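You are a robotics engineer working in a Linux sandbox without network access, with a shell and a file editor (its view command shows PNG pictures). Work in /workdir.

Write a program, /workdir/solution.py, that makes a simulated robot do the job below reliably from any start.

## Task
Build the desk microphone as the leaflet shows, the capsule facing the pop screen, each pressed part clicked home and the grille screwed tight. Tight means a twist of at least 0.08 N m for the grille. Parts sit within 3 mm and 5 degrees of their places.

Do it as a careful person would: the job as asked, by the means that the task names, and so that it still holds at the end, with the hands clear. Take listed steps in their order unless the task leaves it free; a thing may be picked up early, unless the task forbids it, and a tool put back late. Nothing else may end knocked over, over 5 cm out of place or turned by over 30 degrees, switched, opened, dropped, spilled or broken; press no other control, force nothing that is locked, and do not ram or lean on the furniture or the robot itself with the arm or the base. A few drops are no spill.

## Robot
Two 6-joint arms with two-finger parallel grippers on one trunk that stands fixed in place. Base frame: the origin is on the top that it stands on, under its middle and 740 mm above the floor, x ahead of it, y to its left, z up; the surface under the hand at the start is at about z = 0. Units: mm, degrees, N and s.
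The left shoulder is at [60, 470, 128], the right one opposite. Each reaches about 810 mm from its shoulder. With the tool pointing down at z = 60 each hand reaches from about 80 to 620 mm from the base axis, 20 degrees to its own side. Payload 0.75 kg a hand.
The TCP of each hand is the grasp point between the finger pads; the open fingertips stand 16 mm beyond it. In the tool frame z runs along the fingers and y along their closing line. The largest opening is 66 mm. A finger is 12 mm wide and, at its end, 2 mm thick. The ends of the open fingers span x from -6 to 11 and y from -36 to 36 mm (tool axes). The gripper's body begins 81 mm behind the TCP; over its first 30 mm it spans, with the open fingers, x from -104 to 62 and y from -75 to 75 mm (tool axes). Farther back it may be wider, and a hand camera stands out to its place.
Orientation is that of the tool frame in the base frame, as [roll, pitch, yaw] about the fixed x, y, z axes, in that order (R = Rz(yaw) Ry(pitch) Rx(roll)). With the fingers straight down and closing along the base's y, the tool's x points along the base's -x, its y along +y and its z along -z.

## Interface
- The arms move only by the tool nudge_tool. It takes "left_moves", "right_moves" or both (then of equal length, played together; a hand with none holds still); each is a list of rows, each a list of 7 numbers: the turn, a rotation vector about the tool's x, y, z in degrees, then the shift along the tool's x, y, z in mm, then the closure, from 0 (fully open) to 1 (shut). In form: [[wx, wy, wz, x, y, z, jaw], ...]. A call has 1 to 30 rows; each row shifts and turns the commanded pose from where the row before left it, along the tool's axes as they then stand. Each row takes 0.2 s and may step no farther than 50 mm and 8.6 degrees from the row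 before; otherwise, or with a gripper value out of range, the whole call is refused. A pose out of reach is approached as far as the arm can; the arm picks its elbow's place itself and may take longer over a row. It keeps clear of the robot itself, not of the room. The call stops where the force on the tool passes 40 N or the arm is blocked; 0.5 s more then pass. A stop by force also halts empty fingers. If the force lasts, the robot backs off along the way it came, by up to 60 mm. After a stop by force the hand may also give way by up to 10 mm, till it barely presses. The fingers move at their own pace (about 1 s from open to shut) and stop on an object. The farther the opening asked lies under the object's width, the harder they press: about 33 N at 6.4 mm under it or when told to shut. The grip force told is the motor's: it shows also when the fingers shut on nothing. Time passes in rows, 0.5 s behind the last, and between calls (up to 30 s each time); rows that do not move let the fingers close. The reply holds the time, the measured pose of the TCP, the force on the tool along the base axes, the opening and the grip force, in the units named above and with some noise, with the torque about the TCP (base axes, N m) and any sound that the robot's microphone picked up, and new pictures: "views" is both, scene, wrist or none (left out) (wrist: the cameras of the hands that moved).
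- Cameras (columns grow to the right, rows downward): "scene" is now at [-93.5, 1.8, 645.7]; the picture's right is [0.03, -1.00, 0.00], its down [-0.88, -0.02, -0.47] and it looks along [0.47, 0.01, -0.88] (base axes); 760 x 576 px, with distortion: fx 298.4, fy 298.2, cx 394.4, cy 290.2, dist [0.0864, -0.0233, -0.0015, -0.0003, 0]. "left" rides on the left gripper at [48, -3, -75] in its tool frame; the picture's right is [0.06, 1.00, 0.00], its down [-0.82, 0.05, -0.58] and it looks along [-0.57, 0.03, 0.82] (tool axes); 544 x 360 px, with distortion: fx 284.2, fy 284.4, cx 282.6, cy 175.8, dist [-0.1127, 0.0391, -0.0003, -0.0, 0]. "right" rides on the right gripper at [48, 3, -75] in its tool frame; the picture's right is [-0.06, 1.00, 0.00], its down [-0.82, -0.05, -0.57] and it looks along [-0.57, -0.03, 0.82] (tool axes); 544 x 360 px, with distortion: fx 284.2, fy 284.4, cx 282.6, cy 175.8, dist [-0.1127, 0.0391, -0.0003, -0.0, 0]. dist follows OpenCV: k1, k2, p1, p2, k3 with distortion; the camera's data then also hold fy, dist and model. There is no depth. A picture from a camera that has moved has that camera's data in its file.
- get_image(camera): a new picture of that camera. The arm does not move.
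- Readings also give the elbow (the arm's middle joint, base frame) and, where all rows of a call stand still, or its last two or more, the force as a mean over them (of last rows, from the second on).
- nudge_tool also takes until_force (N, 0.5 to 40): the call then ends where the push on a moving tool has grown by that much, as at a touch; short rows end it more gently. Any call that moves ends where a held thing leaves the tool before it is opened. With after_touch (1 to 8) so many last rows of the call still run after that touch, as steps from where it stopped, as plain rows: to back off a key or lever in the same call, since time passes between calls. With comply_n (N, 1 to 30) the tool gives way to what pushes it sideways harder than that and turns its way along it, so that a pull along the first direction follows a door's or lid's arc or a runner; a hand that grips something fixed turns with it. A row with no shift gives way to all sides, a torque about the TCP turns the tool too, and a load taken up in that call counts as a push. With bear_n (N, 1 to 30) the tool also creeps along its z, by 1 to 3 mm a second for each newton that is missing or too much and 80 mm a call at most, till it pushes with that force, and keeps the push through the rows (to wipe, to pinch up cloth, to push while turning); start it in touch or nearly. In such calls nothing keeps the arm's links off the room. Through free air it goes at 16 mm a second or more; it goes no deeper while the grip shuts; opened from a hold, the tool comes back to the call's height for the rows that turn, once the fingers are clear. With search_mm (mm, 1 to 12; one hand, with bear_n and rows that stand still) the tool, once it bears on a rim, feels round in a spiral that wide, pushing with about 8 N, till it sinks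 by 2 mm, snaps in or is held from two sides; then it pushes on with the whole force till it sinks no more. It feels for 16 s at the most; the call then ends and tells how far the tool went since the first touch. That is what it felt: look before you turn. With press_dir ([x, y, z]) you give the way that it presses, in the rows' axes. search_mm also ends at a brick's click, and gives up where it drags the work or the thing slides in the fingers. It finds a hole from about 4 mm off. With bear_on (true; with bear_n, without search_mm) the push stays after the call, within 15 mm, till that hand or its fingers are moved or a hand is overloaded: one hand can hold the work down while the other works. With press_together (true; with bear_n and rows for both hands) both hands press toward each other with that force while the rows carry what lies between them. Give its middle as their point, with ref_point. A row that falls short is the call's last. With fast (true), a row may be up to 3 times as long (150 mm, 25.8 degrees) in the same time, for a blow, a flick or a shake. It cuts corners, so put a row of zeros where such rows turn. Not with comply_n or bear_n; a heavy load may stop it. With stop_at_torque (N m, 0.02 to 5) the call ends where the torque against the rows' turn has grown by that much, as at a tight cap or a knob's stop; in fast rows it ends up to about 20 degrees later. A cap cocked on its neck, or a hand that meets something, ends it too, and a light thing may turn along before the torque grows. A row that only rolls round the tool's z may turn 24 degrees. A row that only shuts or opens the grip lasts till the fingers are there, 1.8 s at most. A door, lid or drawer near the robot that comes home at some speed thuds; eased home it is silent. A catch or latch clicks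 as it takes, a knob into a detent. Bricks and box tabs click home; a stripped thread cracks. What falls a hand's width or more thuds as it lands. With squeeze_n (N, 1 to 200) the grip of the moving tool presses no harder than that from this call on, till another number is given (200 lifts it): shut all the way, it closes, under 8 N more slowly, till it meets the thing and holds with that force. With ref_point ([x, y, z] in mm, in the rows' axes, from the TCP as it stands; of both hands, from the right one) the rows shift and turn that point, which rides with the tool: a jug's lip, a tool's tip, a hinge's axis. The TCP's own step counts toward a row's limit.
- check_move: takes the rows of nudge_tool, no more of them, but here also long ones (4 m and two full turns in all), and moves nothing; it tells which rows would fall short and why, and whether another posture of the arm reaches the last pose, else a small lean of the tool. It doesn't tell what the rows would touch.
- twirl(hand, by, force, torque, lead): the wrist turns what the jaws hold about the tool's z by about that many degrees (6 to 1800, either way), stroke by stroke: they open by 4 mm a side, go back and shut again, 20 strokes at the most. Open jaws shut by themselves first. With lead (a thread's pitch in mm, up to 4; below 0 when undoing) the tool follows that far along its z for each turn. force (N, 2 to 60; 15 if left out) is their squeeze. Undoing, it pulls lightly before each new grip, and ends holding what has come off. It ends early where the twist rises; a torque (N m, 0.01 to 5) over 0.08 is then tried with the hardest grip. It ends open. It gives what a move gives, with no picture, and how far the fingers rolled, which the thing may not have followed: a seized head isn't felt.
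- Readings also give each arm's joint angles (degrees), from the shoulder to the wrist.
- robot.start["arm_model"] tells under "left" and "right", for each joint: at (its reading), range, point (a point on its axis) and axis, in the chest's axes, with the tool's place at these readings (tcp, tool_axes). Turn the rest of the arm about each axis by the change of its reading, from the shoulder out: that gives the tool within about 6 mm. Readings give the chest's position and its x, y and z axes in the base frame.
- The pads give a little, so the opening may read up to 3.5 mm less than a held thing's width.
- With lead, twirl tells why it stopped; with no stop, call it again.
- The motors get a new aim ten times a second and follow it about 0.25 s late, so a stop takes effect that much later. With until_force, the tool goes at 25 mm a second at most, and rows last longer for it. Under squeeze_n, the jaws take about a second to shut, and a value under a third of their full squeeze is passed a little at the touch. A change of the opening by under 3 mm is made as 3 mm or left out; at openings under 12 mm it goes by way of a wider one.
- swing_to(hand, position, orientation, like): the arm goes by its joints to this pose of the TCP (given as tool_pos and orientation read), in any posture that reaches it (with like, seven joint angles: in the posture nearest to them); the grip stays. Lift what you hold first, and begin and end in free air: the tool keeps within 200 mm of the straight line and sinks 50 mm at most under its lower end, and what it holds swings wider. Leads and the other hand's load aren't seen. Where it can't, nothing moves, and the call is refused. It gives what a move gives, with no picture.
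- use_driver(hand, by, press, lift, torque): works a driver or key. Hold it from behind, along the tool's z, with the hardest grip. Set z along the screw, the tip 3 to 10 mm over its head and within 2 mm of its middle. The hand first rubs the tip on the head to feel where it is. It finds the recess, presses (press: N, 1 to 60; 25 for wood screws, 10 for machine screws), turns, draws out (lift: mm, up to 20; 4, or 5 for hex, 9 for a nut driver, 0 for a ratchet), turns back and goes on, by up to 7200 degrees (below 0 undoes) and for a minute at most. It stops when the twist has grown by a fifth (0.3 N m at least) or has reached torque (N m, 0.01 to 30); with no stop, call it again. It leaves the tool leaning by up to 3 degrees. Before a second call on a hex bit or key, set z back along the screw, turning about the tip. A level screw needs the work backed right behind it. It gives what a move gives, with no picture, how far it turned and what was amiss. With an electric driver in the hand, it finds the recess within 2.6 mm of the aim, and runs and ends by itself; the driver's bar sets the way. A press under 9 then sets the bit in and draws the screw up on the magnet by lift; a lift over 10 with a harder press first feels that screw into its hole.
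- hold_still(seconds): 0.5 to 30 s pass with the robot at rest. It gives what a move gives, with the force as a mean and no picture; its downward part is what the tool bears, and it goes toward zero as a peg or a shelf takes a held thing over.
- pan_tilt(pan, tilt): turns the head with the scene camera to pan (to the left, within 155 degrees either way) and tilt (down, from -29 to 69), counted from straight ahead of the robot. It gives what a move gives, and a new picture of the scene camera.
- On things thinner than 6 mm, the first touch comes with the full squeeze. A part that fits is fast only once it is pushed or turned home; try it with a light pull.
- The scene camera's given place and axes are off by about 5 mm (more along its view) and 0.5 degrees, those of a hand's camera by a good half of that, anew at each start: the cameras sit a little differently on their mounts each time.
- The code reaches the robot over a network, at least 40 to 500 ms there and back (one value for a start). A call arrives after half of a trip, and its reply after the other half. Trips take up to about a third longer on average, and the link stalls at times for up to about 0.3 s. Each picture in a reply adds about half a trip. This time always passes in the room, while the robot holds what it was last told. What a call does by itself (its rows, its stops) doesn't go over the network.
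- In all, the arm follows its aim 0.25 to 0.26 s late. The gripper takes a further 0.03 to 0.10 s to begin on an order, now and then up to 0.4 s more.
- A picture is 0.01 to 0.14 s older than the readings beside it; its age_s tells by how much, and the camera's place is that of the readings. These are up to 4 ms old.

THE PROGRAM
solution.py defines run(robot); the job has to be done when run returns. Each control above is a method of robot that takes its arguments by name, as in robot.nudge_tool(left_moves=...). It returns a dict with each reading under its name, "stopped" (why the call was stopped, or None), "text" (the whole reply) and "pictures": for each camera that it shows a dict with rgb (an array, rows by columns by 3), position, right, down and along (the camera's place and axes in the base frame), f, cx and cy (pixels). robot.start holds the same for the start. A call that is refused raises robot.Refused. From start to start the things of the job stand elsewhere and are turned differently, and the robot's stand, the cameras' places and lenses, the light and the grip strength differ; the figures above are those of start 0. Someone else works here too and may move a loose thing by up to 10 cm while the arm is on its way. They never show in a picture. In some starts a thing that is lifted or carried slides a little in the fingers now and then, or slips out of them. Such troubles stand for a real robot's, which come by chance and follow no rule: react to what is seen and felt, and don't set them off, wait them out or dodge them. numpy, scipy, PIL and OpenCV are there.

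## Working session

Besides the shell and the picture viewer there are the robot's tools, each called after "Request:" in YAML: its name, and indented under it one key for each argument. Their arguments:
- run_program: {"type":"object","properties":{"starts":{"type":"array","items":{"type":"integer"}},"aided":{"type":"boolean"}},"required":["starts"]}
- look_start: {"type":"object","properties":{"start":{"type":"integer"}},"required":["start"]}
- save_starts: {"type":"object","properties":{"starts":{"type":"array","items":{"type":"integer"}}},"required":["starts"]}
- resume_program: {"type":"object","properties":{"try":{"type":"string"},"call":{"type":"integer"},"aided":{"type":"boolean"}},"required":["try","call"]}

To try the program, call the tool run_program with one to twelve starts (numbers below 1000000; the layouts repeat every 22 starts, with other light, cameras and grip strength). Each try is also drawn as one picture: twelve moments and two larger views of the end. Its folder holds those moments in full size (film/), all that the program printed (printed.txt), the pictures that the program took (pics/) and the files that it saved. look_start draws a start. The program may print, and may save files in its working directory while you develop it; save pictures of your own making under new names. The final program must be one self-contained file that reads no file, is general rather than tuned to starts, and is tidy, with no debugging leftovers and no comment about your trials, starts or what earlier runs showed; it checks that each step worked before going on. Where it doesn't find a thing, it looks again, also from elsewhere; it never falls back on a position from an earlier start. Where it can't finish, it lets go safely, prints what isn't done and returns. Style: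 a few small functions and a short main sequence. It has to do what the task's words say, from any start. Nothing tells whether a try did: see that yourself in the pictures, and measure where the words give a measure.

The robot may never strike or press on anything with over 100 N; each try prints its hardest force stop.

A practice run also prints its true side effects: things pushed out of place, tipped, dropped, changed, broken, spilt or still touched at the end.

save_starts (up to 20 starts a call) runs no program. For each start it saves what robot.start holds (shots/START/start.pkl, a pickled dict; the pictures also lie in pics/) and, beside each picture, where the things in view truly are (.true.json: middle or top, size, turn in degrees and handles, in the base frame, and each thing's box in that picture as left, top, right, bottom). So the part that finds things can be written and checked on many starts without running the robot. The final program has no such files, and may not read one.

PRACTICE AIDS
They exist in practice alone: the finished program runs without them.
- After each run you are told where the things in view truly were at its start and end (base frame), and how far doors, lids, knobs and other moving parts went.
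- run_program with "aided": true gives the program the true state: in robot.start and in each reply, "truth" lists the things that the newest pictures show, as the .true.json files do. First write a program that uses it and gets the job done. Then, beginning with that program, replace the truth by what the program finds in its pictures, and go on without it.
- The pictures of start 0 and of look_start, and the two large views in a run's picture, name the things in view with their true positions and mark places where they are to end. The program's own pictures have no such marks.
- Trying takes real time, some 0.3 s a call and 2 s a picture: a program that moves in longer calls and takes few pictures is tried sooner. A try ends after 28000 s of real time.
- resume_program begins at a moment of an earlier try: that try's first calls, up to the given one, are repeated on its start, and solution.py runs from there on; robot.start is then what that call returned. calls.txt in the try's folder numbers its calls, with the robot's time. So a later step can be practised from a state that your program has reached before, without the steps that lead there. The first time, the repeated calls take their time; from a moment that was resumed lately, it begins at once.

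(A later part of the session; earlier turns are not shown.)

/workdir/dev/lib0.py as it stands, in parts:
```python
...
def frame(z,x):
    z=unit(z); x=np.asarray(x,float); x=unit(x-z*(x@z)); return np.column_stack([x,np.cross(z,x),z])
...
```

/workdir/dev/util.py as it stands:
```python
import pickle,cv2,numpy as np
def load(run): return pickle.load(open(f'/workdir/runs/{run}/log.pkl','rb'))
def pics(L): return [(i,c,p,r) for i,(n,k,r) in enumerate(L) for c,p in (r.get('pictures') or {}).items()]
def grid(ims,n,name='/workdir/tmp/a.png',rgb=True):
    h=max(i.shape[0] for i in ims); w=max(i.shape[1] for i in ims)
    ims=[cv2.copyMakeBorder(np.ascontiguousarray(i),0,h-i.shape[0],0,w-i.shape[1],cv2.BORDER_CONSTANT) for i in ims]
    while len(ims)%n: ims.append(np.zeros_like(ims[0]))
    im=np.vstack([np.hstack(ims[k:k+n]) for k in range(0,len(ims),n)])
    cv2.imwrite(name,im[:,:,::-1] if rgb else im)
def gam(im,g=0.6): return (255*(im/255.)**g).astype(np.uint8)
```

View /workdir/tmp/a.png

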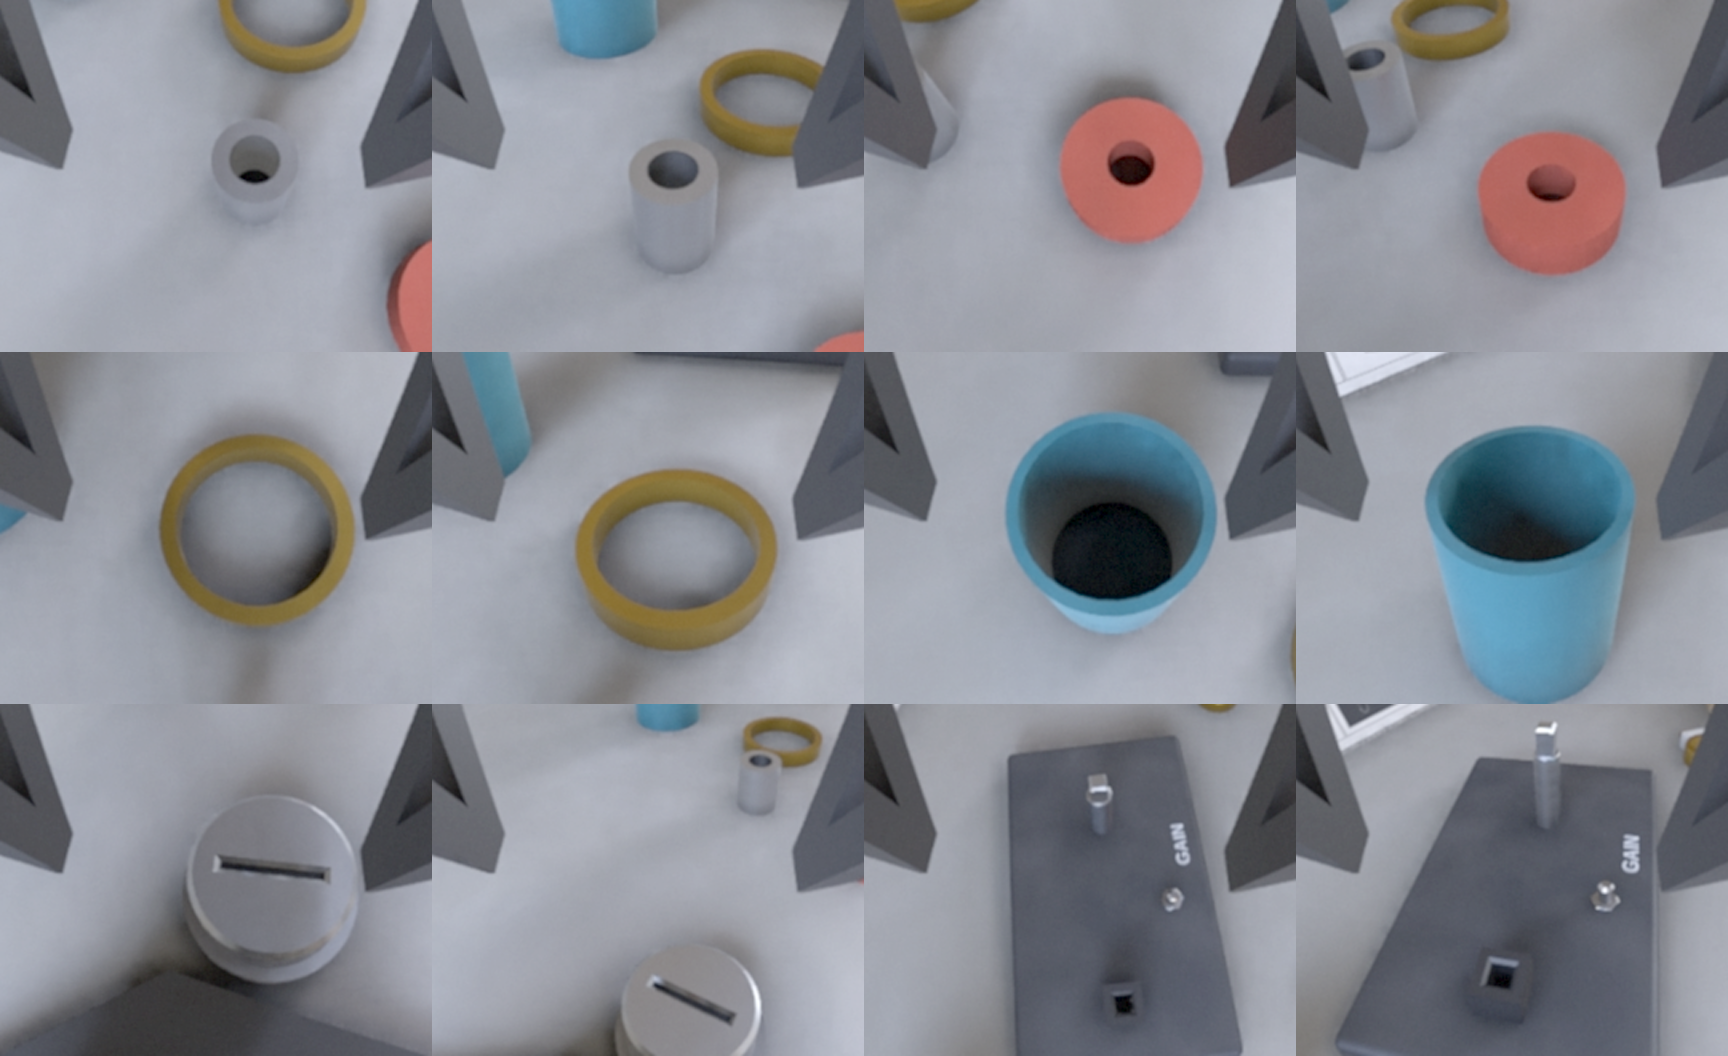

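View /workdir/tmp/b.png

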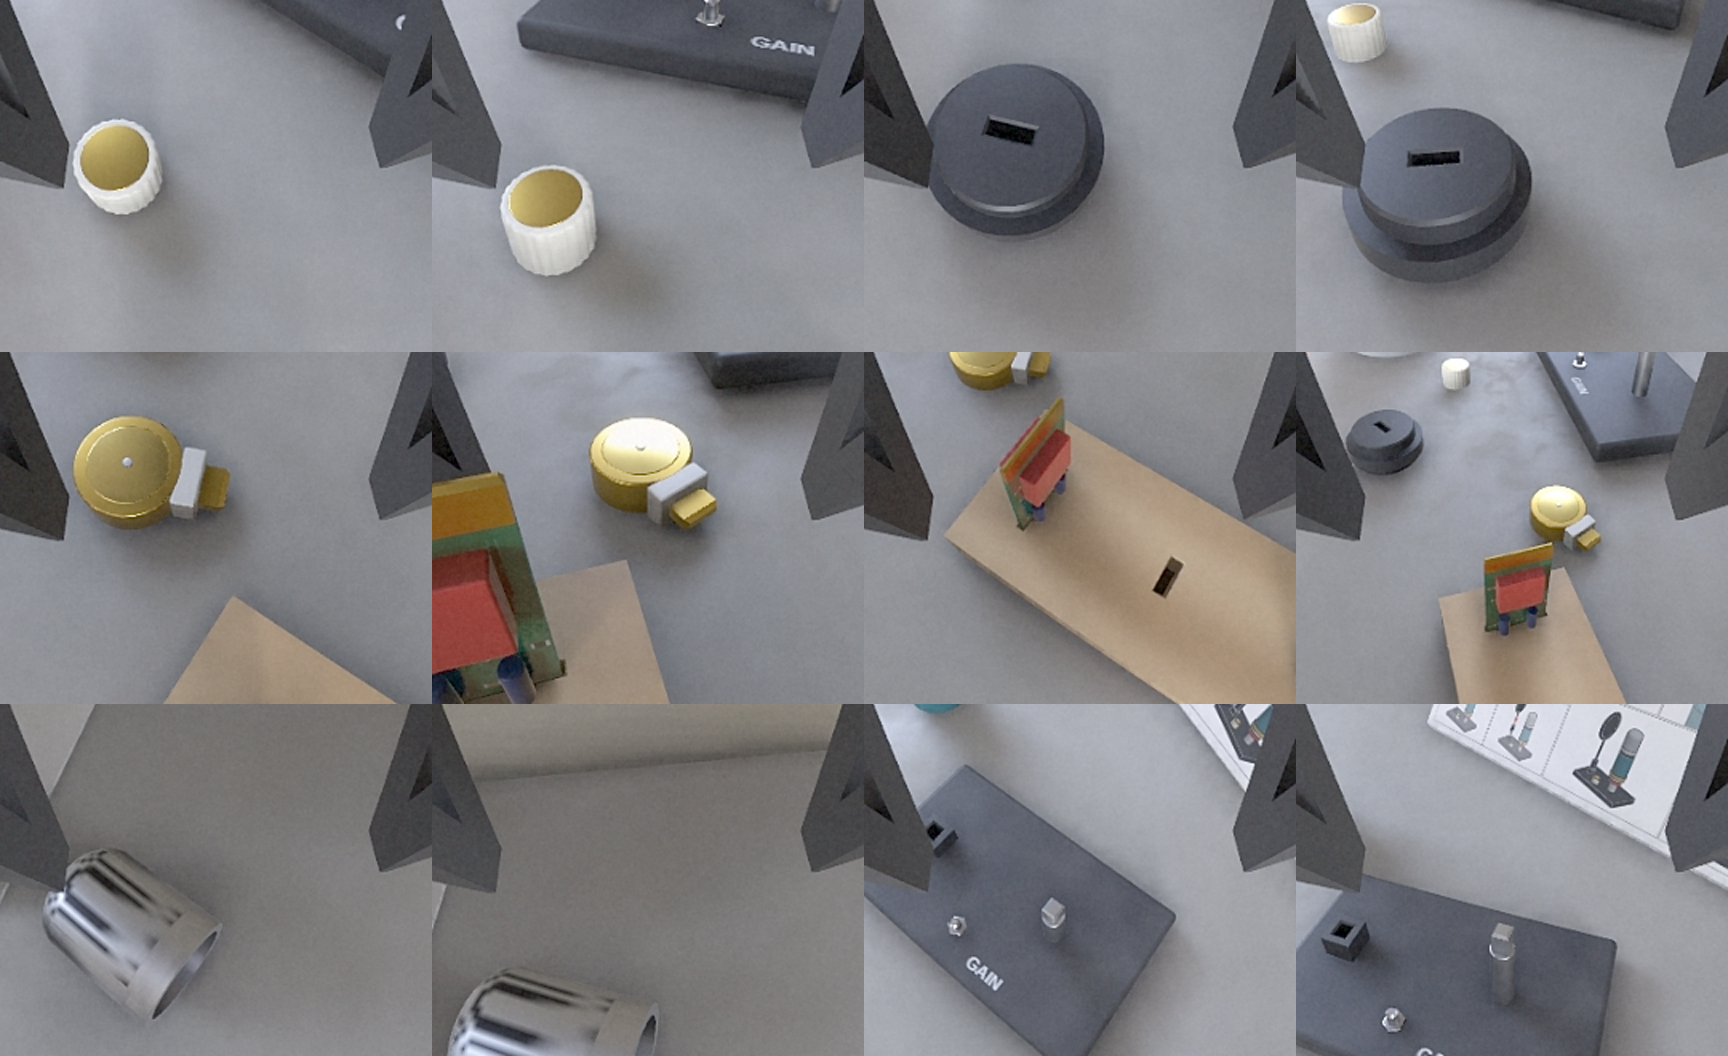

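```bash
cd /workdir && cat > tmp/v2.py <<'E'
import sys; sys.path.insert(0,'dev')
from util import *
import glob
fs=sorted(glob.glob('runs/005_start2/pics/0*[lt].png'))[2:]
print(fs)
grid([cv2.imread(f)[::-1,::-1,::-1] for f in fs],3)
E
python3 tmp/v2.py
```

```text
['runs/005_start2/pics/002_left.png', 'runs/005_start2/pics/003_left.png', 'runs/005_start2/pics/005_left.png', 'runs/005_start2/pics/006_left.png', 'runs/005_start2/pics/007_left.png', 'runs/005_start2/pics/010_right.png', 'runs/005_start2/pics/011_right.png', 'runs/005_start2/pics/012_right.png', 'runs/005_start2/pics/013_right.png', 'runs/005_start2/pics/015_right.png']
```

View /workdir/tmp/a.png

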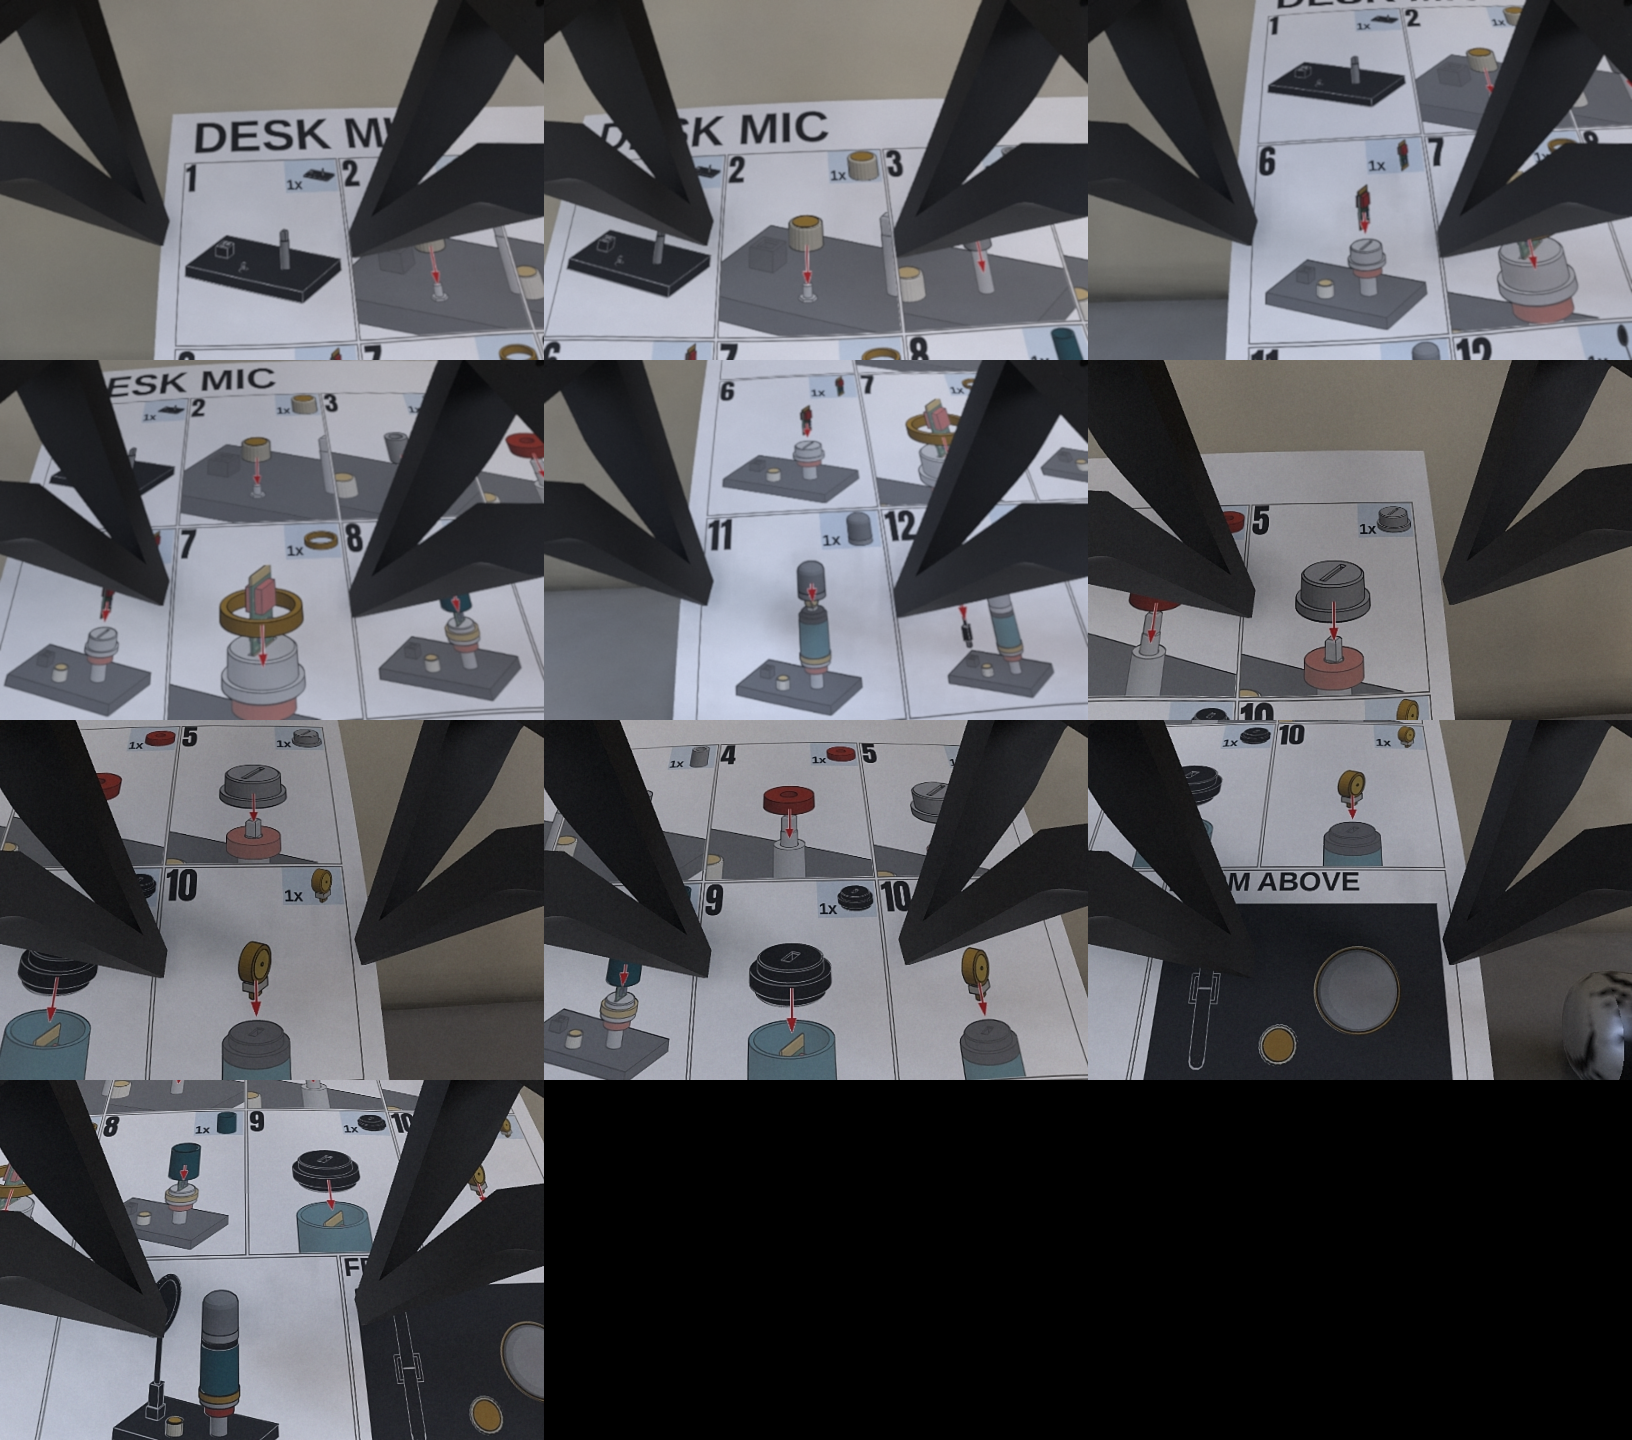

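```bash
cd /workdir && sed -n '/^def run/,$p' solution.py; cat tmp/k1.py; python3 -c "
import pickle; o=pickle.load(open('runs/009_start2/out.pkl','rb')); print(len(o)); print(o[5])"; cat runs/009_start2/calls.txt | head -5
```

```text
def run(robot):
    robot=Rec(robot); out=[]
    side='left'
    R=frame([0,0,-1],[0,1,0]); p=np.array([130,40,150.])
    r=robot.swing_to(hand=side,position=list(p),orientation=list(Rot.from_matrix(R).as_euler('xyz',degrees=True)))
    qc=ik(side,p,R,rd(r,side)[2],G)
    def step(q,n=1,tag=''):
        nonlocal qc
        P=[fk(side,qc+(q-qc)*k/n,G) for k in range(n+1)]
        rows=[list(Rot.from_matrix(a[1].T@b[1]).as_rotvec(degrees=True))+list(a[1].T@(b[0]-a[0]))+[1.] for a,b in zip(P,P[1:])]
        r=robot.nudge_tool(left_moves=np.array(rows).tolist()); qc=q
        pm,Rm,qq=rd(r,side); out.append((tag,r['time'],qc.copy(),ik(side,pm,Rm,qq,G),np.r_[r['left_contact_force'],r['left_moment']],r['stopped']))
    q0=qc.copy()
    step(q0,1)
    for d in [.3]*6+[-.3]*12+[.3]*12+[-1.2,-1.2,-1.2,1.8,0,0,0,0]: step(qc+d,1,'stair')
    for d in (6,-6,-6,6): step(qc+d*np.array([1,-1,1,1,-1,1]),5,'big'); step(qc,1,'hold')
    step(ik(side,np.array([90,90,40.]),R,qc,G),8,'to')
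    for z in list(range(25,-30,-5))+list(range(-20,41,10)): step(ik(side,np.array([90,90,z*1.]),R,qc,G),2,'press')
    step(ik(side,np.array([90,90,150.]),R,qc,G),8,'to')
    pickle.dump(out,open('out.pkl','wb'))
    robot.save()
import sys; sys.path.insert(0,'dev')
from kin import *
import pickle
G=(59.6,300,300,199.8,128)
O=pickle.load(open('runs/009_start2/out.pkl','rb'))
def jac(side,q):
    p,R=fk(side,q,G); J=[]
    for e in np.eye(6):
        a,B=fk(side,q+e*.001,G); J.append(np.r_[(a-p)/1000,Rot.from_matrix(B@R.T).as_rotvec()]/np.radians(.001))
    return np.array(J).T
A=[]
for k,(tag,t,qc,q,f,st) in enumerate(O):
    tau=jac('left',q).T@f; A.append(np.r_[qc-q,tau])
    if k%2==0 or k>30: print(tag,t,'q',q-O[0][2],'c-q',qc-q,'tau',tau,f[:3] if tag=='press' else '',st or '')
A=np.array(A)
for j in range(6): print(j,np.polyfit(np.radians(A[:,j]),A[:,6+j],1),np.corrcoef(A[:,j],A[:,6+j])[0,1])
67
('stair', 8.0, array([82.25388725, 17.4805291 , 85.15190786,  1.5       , 81.86756304,
       -7.74611275]), array([82.223495  , 17.62192606, 85.25111531,  1.42156086, 81.56341683,
       -8.06620569]), array([ 0.  ,  0.  ,  1.3 , -0.05, -0.02, -0.01]), None)
1 1.6 s swing_to
2 3.3 s nudge_tool
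3 4.3 s nudge_tool
4 5.2 s nudge_tool
5 6.1 s nudge_tool
```

```bash
cd /workdir && python3 tmp/k1.py | cut -c1-175 | sed -n '1,200p' | awk 'NR<=16 || NR>=26'
```

```text
 3.3 q [-0.06  0.24  0.25  0.04 -0.08  0.04] c-q [ 0.06 -0.24 -0.25 -0.04  0.08 -0.04] tau [-0.13 -0.09  0.34 -0.04  0.32 -0.02]  
stair 5.2 q [0.37 0.7  0.73 0.55 0.27 0.29] c-q [ 0.23 -0.1  -0.13  0.05  0.33  0.31] tau [ 0.19 -0.51 -0.4   0.02 -0.1  -0.05]  
stair 7.1 q [1.04 1.44 1.17 1.2  1.   0.77] c-q [ 0.16 -0.24  0.03 -0.    0.2   0.43] tau [-0.03 -0.12 -0.03 -0.05 -0.02 -0.03]  
stair 8.9 q [1.59 1.9  1.81 1.78 1.46 1.76] c-q [ 0.21 -0.1  -0.01  0.02  0.34  0.04] tau [-0.02 -0.37 -0.1  -0.02  0.06 -0.01]  
stair 10.8 q [1.31 2.04 1.46 1.44 1.63 1.43] c-q [-0.11 -0.84 -0.26 -0.24 -0.43 -0.23] tau [-0.07  0.14  0.92 -0.02  0.62  0.03]  
stair 12.7 q [0.77 2.01 1.18 0.7  0.96 0.59] c-q [-0.17 -1.41 -0.58 -0.1  -0.36  0.01] tau [ 0.34  0.53  0.9   0.18  0.45 -0.03]  
stair 14.5 q [ 0.26  2.02  0.63 -0.06  0.27  0.28] c-q [-0.26 -2.02 -0.63  0.06 -0.27 -0.28] tau [-0.16  0.48  0.33 -0.06  0.07 -0.01]  
stair 16.4 q [-0.46  1.92 -0.28 -0.58 -0.11 -0.46] c-q [-0.14 -2.52 -0.32 -0.02 -0.49 -0.14] tau [ 0.19  0.94  0.43  0.09 -0.08  0.01]  
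stair 18.3 q [-1.11  1.21 -0.84 -1.15 -0.88 -0.91] c-q [-0.09 -2.41 -0.36 -0.05 -0.32 -0.29] tau [-0.09  0.74  0.36 -0.01 -0.08 -0.  ]  
stair 20.2 q [-1.62  0.68 -1.45 -1.67 -1.28 -1.4 ] c-q [-0.18 -2.48 -0.35 -0.13 -0.52 -0.4 ] tau [0.16 0.94 0.77 0.1  0.12 0.02]  
stair 22.1 q [-1.42  0.59 -1.19 -1.18 -1.35 -1.3 ] c-q [ 0.22 -1.79 -0.01 -0.02  0.15  0.1 ] tau [-0.43 -0.07 -1.03 -0.19 -0.77  0.03]  
stair 24.0 q [-0.64  0.55 -0.83 -0.86 -0.69 -0.69] c-q [ 0.04 -1.15  0.23  0.26  0.09  0.09] tau [-0.02 -0.61 -0.79 -0.05 -0.34 -0.01]  
stair 25.8 q [-0.13  0.62 -0.13 -0.17 -0.1  -0.4 ] c-q [ 0.13 -0.62  0.13  0.17  0.1   0.4 ] tau [ 0.13 -0.36 -0.71  0.05 -0.42  0.03]  
stair 27.7 q [0.42 0.78 0.6  0.53 0.52 0.54] c-q [ 0.18 -0.18  0.    0.07  0.08  0.06] tau [-0.11 -0.66 -0.32 -0.03  0.03 -0.01]  
stair 29.6 q [1.   1.38 1.21 1.22 1.02 0.93] c-q [ 0.2  -0.18 -0.01 -0.02  0.18  0.27] tau [ 0.02 -0.15 -0.07 -0.02 -0.02  0.01]  
stair 31.6 q [1.72 2.04 1.74 1.68 1.89 1.42] c-q [ 0.08 -0.24  0.06  0.12 -0.09  0.38] tau [ 0.21 -0.29  0.19  0.09  0.2  -0.03]  
hold 41.8 q [ 5.93 -3.92  5.99  5.63 -5.72  5.83] c-q [ 0.07 -2.08  0.01  0.37 -0.28  0.17] tau [-0.06 -0.24 -1.39  0.02 -0.82 -0.03]  
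big 43.5 q [ 0.25  0.22  0.63  0.09 -0.13  0.13] c-q [-0.25 -0.22 -0.63 -0.09  0.13 -0.13] tau [-0.02  0.37  1.09 -0.    0.59  0.02]  
hold 44.4 q [ 0.17  0.19  0.64 -0.01 -0.12 -0.03] c-q [-0.17 -0.19 -0.64  0.01  0.12  0.03] tau [0.2  0.38 1.1  0.13 0.6  0.02]  
big 46.3 q [-5.8   6.21 -5.31 -5.9   5.79 -5.73] c-q [-0.2  -0.21 -0.69 -0.1   0.21 -0.27] tau [-0.11  0.37  1.23  0.04  0.72  0.01]  
hold 47.2 q [-5.8   6.43 -5.6  -5.94  5.96 -5.84] c-q [-0.2  -0.43 -0.4  -0.06  0.04 -0.16] tau [ 0.12 -0.19  0.73  0.13  0.64 -0.  ]  
big 48.9 q [-0.09  2.37 -0.1  -0.2   0.13 -0.14] c-q [ 0.09 -2.37  0.1   0.2  -0.13  0.14] tau [-0.17 -0.1  -0.95 -0.15 -0.62 -0.02]  
hold 49.9 q [-0.03  2.26  0.03 -0.18  0.02 -0.09] c-q [ 0.03 -2.26 -0.03  0.18 -0.02  0.09] tau [-0.01  0.09 -1.18 -0.04 -0.89  0.  ]  
to 52.2 q [  4.64   0.25  25.27  -0.08 -23.42   4.68] c-q [ 0.1  -2.21  0.38  0.08 -0.28  0.05] tau [-0.78 -0.03 -1.2  -0.36 -0.72 -0.01]  
press 53.3 q [  4.67   0.2   26.47  -0.06 -26.07   4.61] c-q [ 0.06 -0.54  0.17  0.06 -0.22  0.12] tau [ 0.02 -0.2  -0.49  0.03 -0.17  0.02] [ 0.  -1.3  0.4] 
press 54.5 q [  4.75   0.37  26.63  -0.02 -26.8    4.76] c-q [-0.01 -0.15  0.31  0.02 -0.36 -0.03] tau [ 0.05 -0.53 -0.08  0.05  0.22  0.04] [-0.3  0.7  1.8] 
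press 55.6 q [  4.75   0.33  26.85  -0.01 -27.09   4.76] c-q [-0.02  0.46  0.37  0.01 -0.93 -0.03] tau [ 0.04 -6.67 -2.27  0.01  1.42 -0.03] [-0.5  5.9 19.8] 
press 56.9 q [  4.74   0.22  27.05   0.01 -27.37   4.74] c-q [-0.01  1.16  0.44 -0.01 -1.49 -0.  ] tau [ 0.23 -9.71 -2.42  0.12  2.61  0.  ] [-1.5 11.4 29.6] 
press 58.3 q [  4.51  -0.06  27.43   0.06 -27.97   4.57] c-q [ 0.22  2.03  0.31 -0.06 -1.75  0.16] tau [ 0.12 -0.04  0.05 -0.01 -0.01 -0.02] [-0.3  0.3  0. ] stopped in row 2 
press 59.4 q [  4.54  -0.06  27.45   0.07 -28.09   4.6 ] c-q [ 0.19  2.64  0.53 -0.07 -2.47  0.13] tau [-0.23 -2.39 -0.21 -0.08  0.96 -0.01] [0.3 4.  7.9] 
press 60.5 q [  4.54  -0.1   27.54   0.08 -28.24   4.59] c-q [ 0.19  3.3   0.66 -0.08 -3.16  0.14] tau [-0.27 -7.37 -1.5  -0.09  2.17  0.  ] [-0.1  9.9 22.8] 
press 61.7 q [  4.51  -0.25  27.79   0.12 -28.63   4.44] c-q [ 0.22  4.09  0.61 -0.12 -3.6   0.29] tau [ -0.49 -10.31  -1.57  -0.16   3.35   0.04] [-0.1 15.6 32.4] 
press 62.9 q [  4.49  -0.34  27.88   0.13 -28.74   4.41] c-q [ 0.24  4.82  0.71 -0.13 -4.33  0.32] tau [-0.08 -0.9  -0.49 -0.03 -0.03  0.03] [0.1 0.4 2.2] stopped in row 2 (le
press 64.0 q [  4.5   -0.34  27.88   0.13 -28.74   4.43] c-q [ 0.23  5.47  0.88 -0.13 -5.15  0.31] tau [ 0.27 -1.94 -0.    0.06  0.89 -0.04] [-0.9  3.7  6.6] 
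press 65.2 q [  4.49  -0.33  27.89   0.13 -28.75   4.41] c-q [ 0.24  6.12  1.03 -0.13 -5.96  0.32] tau [-0.03 -7.04 -1.15 -0.03  2.28 -0.03] [-0.7 10.3 22.2] 
press 66.3 q [  4.43  -0.38  27.96   0.27 -28.87   4.27] c-q [ 0.3   5.51  0.8  -0.27 -5.02  0.47] tau [ 0.21 -4.35 -1.13  0.04  1.13 -0.02] [-0.9  5.  13.3] 
press 67.4 q [  4.46  -0.34  27.9    0.18 -28.05   4.36] c-q [ 0.27  4.18  0.5  -0.18 -4.19  0.38] tau [-0.06  0.43  0.63 -0.07  0.14 -0.02] [ 0.1  1.3 -1.1] 
press 68.6 q [  4.47  -0.74  27.5    0.09 -26.45   4.42] c-q [ 0.26  3.33  0.48 -0.09 -4.11  0.31] tau [-0.11  0.77  0.59 -0.01  0.02  0.02] [ 0.2  0.4 -2.1] 
press 69.7 q [  4.46  -1.83  26.84   0.09 -24.7    4.41] c-q [ 0.27  3.21  0.65 -0.09 -4.17  0.32] tau [-0.31  0.72  0.48 -0.1  -0.06 -0.  ] [ 0.8  0.2 -2.1] 
press 70.9 q [  4.41  -2.95  26.17   0.1  -23.01   4.36] c-q [ 0.32  3.17  0.77 -0.1  -4.15  0.38] tau [-0.41  0.91  0.92 -0.14  0.13  0.03] [ 0.9  1.2 -2.4] 
press 72.0 q [  4.42  -3.85  25.21   0.09 -21.05   4.38] c-q [ 0.31  2.95  1.12 -0.09 -4.38  0.36] tau [-0.11  0.29  0.23 -0.06 -0.03 -0.01] [ 0.3  0.2 -0.9] 
press 73.1 q [  4.46  -4.93  24.52   0.09 -19.37   4.41] c-q [ 0.28  2.98  1.14 -0.09 -4.32  0.32] tau [-0.11  0.64  0.37 -0.07 -0.14 -0.04] [ 0.4 -0.1 -2. ] 
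to 75.5 q [  4.52 -11.75  11.58  -0.02   0.38   4.52] c-q [ 0.21  1.57  2.59  0.02 -4.36  0.21] tau [-0.49  0.37 -0.01 -0.27 -0.25 -0.01]  
0 [-24.79   0.01] -0.3140553024163722
1 [-29.14  -0.69] -0.4893102888012849
2 [-28.24  -0.15] -0.343078721352598
3 [-4.65 -0.01] -0.10621292773995025
4 [-10.89  -0.03] -0.42960738920425195
5 [-1.99 -0.  ] -0.35460439036100055
```

```bash
mkdir -p /workdir/src && cd /workdir/src && cat > 10_geometry.py <<'E'
"""Builds the desk microphone from its leaflet.

Things are found by fitting their outlines to the pictures. Every fit also calibrates the arms,
whose readings are some degrees off. Lengths are in mm, angles in degrees, poses are 4 x 4 matrices.
"""
import itertools

import cv2
import numpy as np
from scipy.optimize import linear_sum_assignment
from scipy.spatial.transform import Rotation


class Trouble(Exception):
    """A step did not work; the text tells how."""


# ---------------------------------------------------------------- poses

X, Y, Z = np.eye(3)


def unit(v):
    v = np.asarray(v, float)
    return v / np.maximum(np.linalg.norm(v, axis=-1, keepdims=True), 1e-9)


def pose(place=(0, 0, 0), axes=np.eye(3)):
    T = np.eye(4)
    T[:3, :3], T[:3, 3] = axes, place
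    return T


def shift(x=0, y=0, z=0):
    return pose((x, y, z))


def turn(axis, degrees):
    """The turn about X, Y or Z; an array of angles gives an array of poses."""
    i, j = (np.argmax(axis) + np.array([1, 2])) % 3
    a = np.radians(degrees)
    T = np.zeros(np.shape(a) + (4, 4)) + np.eye(4)
    T[..., i, i], T[..., i, j], T[..., j, i], T[..., j, j] = np.cos(a), -np.sin(a), np.sin(a), np.cos(a)
    return T


def twist(v):
    """The pose given by a rotation vector and a shift."""
    return pose(v[3:], Rotation.from_rotvec(v[:3], degrees=True).as_matrix())


def untwist(T):
    return np.r_[Rotation.from_matrix(T[:3, :3]).as_rotvec(degrees=True), T[:3, 3]]


def inv(T):
    return np.linalg.inv(T)


def between(A, B):
    """The twist that leads from A to B, in the axes of A."""
    return untwist(inv(A) @ B)


def apply(T, points):
    return np.asarray(points) @ np.swapaxes(T[..., :3, :3], -1, -2) + T[..., None, :3, 3]


def heading(v):
    return np.degrees(np.arctan2(v[1], v[0]))


def lean(T):
    """How far the z axis of a pose is from upright."""
    return np.degrees(np.arccos(np.clip(T[..., 2, 2], -1, 1)))


E
cat > 20_shapes.py <<'E'
# ---------------------------------------------------------------- shapes

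class Solid:
    """A cylinder (size: diameter) or a box (size: two sides) that reaches from z0 to z1 in its frame.

    bevel rounds its edges, bore opens a round hole in its top, and with z0 = z1 it is a mere mark on a
    surface. weight, crease and base tell how well its outline, its inner edges and its lower edge show.
    """

    def __init__(self, size, z0, z1, frame=np.eye(4), bevel=0.4, bore=0, weight=1.0, crease=1.0, base=1.0):
        self.round = np.isscalar(size)
        self.half = np.r_[np.broadcast_to(size, 2), z1 - z0] / 2
        self.frame = frame @ shift(z=(z0 + z1) / 2)
        self.mark = z0 == z1
        self.bevel = 0 if self.mark else bevel
        self.bore, self.weight, self.crease, self.base = bore, weight, crease, base
        self.edges = self.rims() if self.round else self.box_edges()

    def moved(self, T):
        twin = object.__new__(Solid)
        twin.__dict__ = dict(self.__dict__, frame=T @ self.frame)
        return twin

    @staticmethod
    def spots(half):
        """Evenly spread places along an edge."""
        n = int(np.clip(round(half / 1.2), 3, 30))
        return half * np.linspace(-1, 1, 2 * n + 1)[1::2, None]

    @staticmethod
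    def pack(edges):
        """Rows of points, tangents and the normals of the two faces that meet there."""
        return np.concatenate([np.stack(np.broadcast_arrays(*edge)) for edge in edges], 1)

    def rims(self):
        r, _, h = self.half - self.bevel
        out = turn(Z, np.linspace(0, 360, 12 + 2 * int(r), endpoint=False))[:, :3, 0]
        along = np.cross(Z, out)
        edges = [(r * out + up * h * Z, along, up * Z, out) for up in ((1,) if self.mark else (1, -1))]
        if self.bore:
            edges.append((self.bore / 2 * out + h * Z, along, Z, unit(Z - out)))
        return self.pack(edges)

    def box_edges(self):
        h, E = self.half - self.bevel, np.eye(3)
        return self.pack([(self.spots(h[i]) * E[i] + a * h[j] * E[j] + b * h[k] * E[k], E[i], b * E[k], a * E[j])
                          for i, j, k in ((0, 1, 2), (1, 0, 2), (2, 0, 1)) for a in (1, -1) for b in (1, -1)
                          if not self.mark or (k == 2 and b == 1)])

    def limbs(self, eye):
        """The two lines where the side of a cylinder turns away from the eye."""
        r, _, h = self.half - self.bevel
        wide = np.degrees(np.arccos(self.half[0] / max(np.hypot(*eye[:2]), self.half[0])))
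        return self.pack([(r * out + self.spots(0.9 * h) * Z, Z, out, out)
                          for out in turn(Z, heading(eye) + np.array([wide, -wide]))[:, :3, 0]])

    def outline(self, eye):
        """Points on the edges as the eye sees them, with their tangents and weights."""
        eye = (eye - self.frame[:3, 3]) @ self.frame[:3, :3]
        p, t, a, b = np.hstack([self.edges, self.limbs(eye)]) if self.round and not self.mark else self.edges
        sight = unit(eye - p)
        fa, fb = (a * sight).sum(1), (b * sight).sum(1)
        limb, crease = (a == b).all(1), (fa > 0) & (fb > 0)
        bulge = np.where((crease | limb)[:, None], a + b, a * abs(fb)[:, None] + b * abs(fa)[:, None])
        w = np.where(crease, self.crease * np.clip(4 * np.minimum(fa, fb), 0, 1), (fa > 0) | (fb > 0))
        w = np.where(limb, np.clip(4 * np.hypot(sight[:, 0], sight[:, 1]) - 0.4, 0, 1), w)
        w = (fa > 0.15) if self.mark else w * np.where(a[:, 2] < 0, self.base, 1)
        return apply(self.frame, p + self.bevel * unit(bulge)), t @ self.frame[:3, :3].T, self.weight * w

    def hides(self, points, eye, grow=-0.4):
        """Which of the points lie behind this solid."""
        if self.mark:
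            return np.zeros(len(points), bool)
        o, d = (eye - self.frame[:3, 3]) @ self.frame[:3, :3], (points - eye) @ self.frame[:3, :3] + 1e-9
        h = self.half + grow
        ends = np.sort([(-h - o) / d, (h - o) / d], 0)
        near, far = ends[0].max(1), ends[1].min(1)
        if self.round:
            a, b = (d[:, :2] ** 2).sum(1), d[:, :2] @ o[:2]
            root = np.sqrt(np.maximum(b * b - a * (o[:2] @ o[:2] - h[0] ** 2), 0))
            near, far = np.maximum(near, (-b - root) / a), np.minimum(far, (-b + root) / a)
        entry, end = (np.linalg.norm(o[:2] + d[:, :2] * k, axis=1) for k in (near[:, None], 1))
        return (near < far) & (near < 1) & (far > 0) & (np.maximum(entry, end) >= self.bore / 2 - grow * (self.bore > 0))

    def distance(self, points):
        """Signed distance of points from this solid."""
        p = abs((points - self.frame[:3, 3]) @ self.frame[:3, :3])
        if self.round:
            p = np.stack([np.hypot(p[..., 0], p[..., 1]), p[..., 2]], -1)
        p = p - self.half[-p.shape[-1]:]
        return np.linalg.norm(np.maximum(p, 0), axis=-1) + np.minimum(p.max(-1), 0)


class Wire:
    """Straight edges that always show, each given by its ends."""

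    def __init__(self, lines):
        self.points = np.concatenate([np.linspace(a, b, 18)[1:-1] for a, b in lines])
        self.tangents = np.repeat([unit(b - a) for a, b in lines], 16, 0)

    def outline(self, eye):
        return self.points, self.tangents, np.ones(len(self.points))

    def hides(self, points, eye):
        return np.zeros(len(points), bool)


def moved(shape, T):
    return [solid.moved(T) for solid in shape]


def outline(shape, eye):
    """The edges of a list of solids; what they hide of each other has no weight."""
    lines = [solid.outline(eye) for solid in shape]
    owner = np.repeat(np.arange(len(shape)), [len(line[0]) for line in lines])
    p, t, w = (np.concatenate(column) for column in zip(*lines))
    p, t, w, owner = p[w > 0], t[w > 0], w[w > 0], owner[w > 0]
    for k, solid in enumerate(shape):
        w = w * ((owner == k) | ~solid.hides(p, eye))
    return p, t, w


E
cat > 30_pictures.py <<'E'
# ---------------------------------------------------------------- pictures

FINGER = np.array([[17.4, 19.7, -25], [9.2, 2.1, 16], [9.2, 0, 16], [-0.5, 0, 16], [-22.7, 6.1, -45]])


def finger_corners(opening):
    return [(FINGER + Y * opening / 2) * [1, side, 1] for side in (1, -1)]


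class Picture:
    """One camera picture, with the means to fit shapes to its edges. Poses here are in the camera's frame."""

    def __init__(self, data):
        self.rgb = data['rgb']
        axes = Rotation.from_matrix(np.column_stack([data['right'], data['down'], data['along']])).as_matrix()
        self.camera = pose(data['position'], axes)
        self.lens = np.array([[data['f'], 0, data['cx']], [0, data['fy'], data['cy']], [0, 0, 1]])
        self.distortion = np.asarray(data['dist'], float)
        self.tone = np.sqrt(cv2.GaussianBlur(self.rgb.astype(np.float32), (0, 0), 0.7) + 4)
        self.free = np.ones(self.rgb.shape[:2], np.uint8)
        self.maps = None

    def project(self, points):
        k1, k2, p1, p2, k3 = self.distortion
        x, y = np.clip(points[..., :2] / np.maximum(points[..., 2:], 1), -1.6, 1.6).T
        r = x * x + y * y
        g = 1 + r * (k1 + r * (k2 + r * k3))
        bent = np.array([x * g + 2 * p1 * x * y + p2 * (r + 2 * x * x), y * g + p1 * (r + 2 * y * y) + 2 * p2 * x * y])
        return bent.T * np.diag(self.lens)[:2] + self.lens[:2, 2]

    def rays(self, pixels):
        xy = cv2.undistortPoints(np.asarray(pixels, float).reshape(-1, 1, 2), self.lens, self.distortion)[:, 0]
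        return np.c_[xy, np.ones(len(xy))]

    def shows(self, pixels):
        u, v = np.round(pixels).astype(int).T
        height, width = self.free.shape
        return (u.clip(3, width - 4) == u) & (v.clip(3, height - 4) == v) & (self.free[v % height, u % width] > 0)

    def mask_fingers(self, hand, opening):
        for corners, aside in zip(finger_corners(opening), (2000, -2000)):
            uv = self.project(apply(hand, corners))
            out = uv[1] + 1.6 * (uv[0] - uv[1])
            shade = np.int32([[out, *uv[1:4], uv[3] + 1.6 * (uv[4] - uv[3]), [aside, 900], [aside, out[1]]]])
            cv2.fillPoly(self.free, shade, 0)
            cv2.polylines(self.free, shade, True, 0, 7)

    def trace(self, shape, T, cover=()):
        """The edge points that should show, with their pixels, normals and weights."""
        eye = inv(T)[:3, 3]
        p, t, w = outline(shape, eye)
        seen = apply(T, p)
        for solid in cover:
            w = w * ~solid.hides(seen, np.zeros(3), 1.0)
        uv = self.project(seen)
        normal = unit(self.project(apply(T, p + 0.1 * t)) - uv)[:, ::-1] * [1, -1]
        keep = (w > 0.02) & self.shows(uv) & (seen[:, 2] > 20)
        return p[keep], uv[keep], normal[keep], w[keep]

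    def nearest_edges(self, uv, normal, spread):
        """For each pixel, how far along its normal the likeliest edge lies and how clear it is."""
        reach = np.ceil(2.5 * spread) + 1
        steps = np.arange(-reach, reach + 0.01, 0.5)
        across = np.array([-1.2, 0, 1.2])[:, None] * (normal[:, ::-1] * [1, -1])[:, None, None]
        at = (uv[:, None, None] + steps[:, None, None] * normal[:, None, None] + across).reshape(len(uv), -1, 2)
        line = cv2.remap(self.tone, at.astype(np.float32), None, cv2.INTER_LINEAR, borderMode=cv2.BORDER_REPLICATE)
        line = line.reshape(len(uv), -1, 3, 3).mean(2)
        change = line[:, 2:] - line[:, :-2]
        slope = np.sqrt(change.mean(2) ** 2 + 3 * change.var(2))
        a, b, c, steps = slope[:, :-2], slope[:, 1:-1], slope[:, 2:], steps[2:-2]
        merit = ((b >= a) & (b > c)) * np.sqrt(np.maximum(b - 0.04, 0)) * np.exp(-0.5 * (steps / spread) ** 2)
        best = np.arange(len(uv)), merit.argmax(1)
        a, b, c, found = a[best], b[best], c[best], merit[best] > 0
        return found * (steps[best[1]] + (a - c) / 4 / np.minimum(a - 2 * b + c, -1e-6)), found * b * b / (b * b + 0.04)

    def edge_maps(self):
        """How much each pixel looks like an edge, for twelve directions."""
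        if self.maps is None:
            tone = cv2.GaussianBlur(self.tone, (0, 0), 0.8)
            gx, gy = (cv2.Sobel(tone, cv2.CV_32F, k, 1 - k, scale=1 / 8) for k in (1, 0))
            xx, xy, yy = (gx * gx).mean(2), (gx * gy).mean(2), (gy * gy).mean(2)
            slopes = np.sqrt([abs(xx * c * c + 2 * xy * c * s + yy * s * s)
                              for c, s in np.float32(turn(Z, np.arange(0, 180, 15))[:, :2, 0])])
            maps = np.tanh(np.maximum(slopes - np.roll(slopes, 6, 0), 0) / 0.2)
            self.maps = np.where(self.free > 0, maps, np.float32(0.15))
        return self.maps

    def votes(self, shape, T, reach, cover=()):
        """How well the outline matches when shifted by up to reach pixels, and its middle pixel."""
        _, uv, normal, w = self.trace(shape, T, cover)
        size = 2 * reach + 1
        total = np.zeros((size, size), np.float32)
        if len(uv) < 10:
            return total, self.lens[:2, 2]
        maps, (height, width) = self.edge_maps(), self.free.shape
        for (u, v), k, weight in zip(np.round(uv).astype(int) - reach, np.round(heading(normal.T) / 15) % 12, w):
            patch = maps[int(k), max(v, 0):v + size, max(u, 0):u + size]
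            total[max(-v, 0):height - v, max(-u, 0):width - u] += np.float32(weight) * (patch - np.float32(0.15))
        return total / w.sum(), uv.mean(0)

    def slide(self, shape, T, reach, cover=()):
        """The best shift of the whole outline across the picture: its score and the pose."""
        votes, middle = self.votes(shape, T, reach, cover)
        step = np.array(np.unravel_index(votes.argmax(), votes.shape))[::-1] - reach
        a, b = unit(self.rays([middle, middle + step]))
        return votes.max(), twist(np.r_[np.degrees(np.cross(a, b)), 0, 0, 0]) @ T

    def motion(self, T, points):
        """How the pixels of the points move with each of the six twists of T."""
        nudged = [points + 0.01 * np.radians(np.cross(axis, points)) for axis in np.eye(3)]
        nudged += [points + 0.01 * axis for axis in np.eye(3)]
        return np.stack([self.project(apply(T, p)) - self.project(apply(T, points)) for p in nudged], -1) / 0.01

    def refine(self, shape, T, prior, covariance, spreads=(4, 3, 2, 1.5, 1.2, 1.2), cover=()):
        """Draws the outline onto the edges: the share that found one, the pose and its covariance."""
        known = inv(covariance)
        for spread in spreads:
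            p, uv, normal, weight = self.trace(shape, T, cover)
            if len(p) < 10:
                return 0, prior, covariance
            offset, clear = self.nearest_edges(uv, normal, spread)
            J, strayed, step = np.einsum('ni,nij->nj', normal, self.motion(T, p)), between(prior, T), np.zeros(6)
            for _ in range(5):
                w = weight * clear / (1 + ((offset - J @ step) / (0.6 * spread)) ** 2) ** 2
                H = J.T * w @ J / 4 + known
                step = np.linalg.solve(H, J.T * w @ offset / 4 - known @ strayed)
            T = T @ twist(step)
        return w.sum() / weight.sum(), T, inv(H)

    def fit(self, shape, prior, covariance, cover=(), tries=40):
        """Searches all the poses that the covariance allows; gives what refine gives."""
        points = self.trace(shape, prior, cover)[0]
        if len(points) < 10:
            return 0, prior, covariance
        motion = self.motion(prior, points)
        blur = np.sqrt(np.einsum('nij,jk,nik->ni', motion, covariance, motion).max())
        starts = [prior]
        if blur > 1.5:
            draws = np.random.default_rng(0).multivariate_normal(np.zeros(6), covariance, min(tries, int(3 * blur)))
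            middle = motion.mean(0)
            draws -= draws @ middle.T @ inv(middle @ covariance @ middle.T) @ middle @ covariance
            slid = [self.slide(shape, prior @ twist(v), int(min(3 * blur + 2, 110)), cover) for v in (0 * draws[0], *draws)]
            starts += [T for _, T in sorted(slid, key=lambda s: -s[0])[:4]]
        fits = [self.refine(shape, T, prior, covariance, cover=cover) for T in starts]
        return max(fits, key=lambda f: f[0] - 0.002 * between(prior, f[1]) @ inv(covariance) @ between(prior, f[1]))


E
```

```text
(no output)
```

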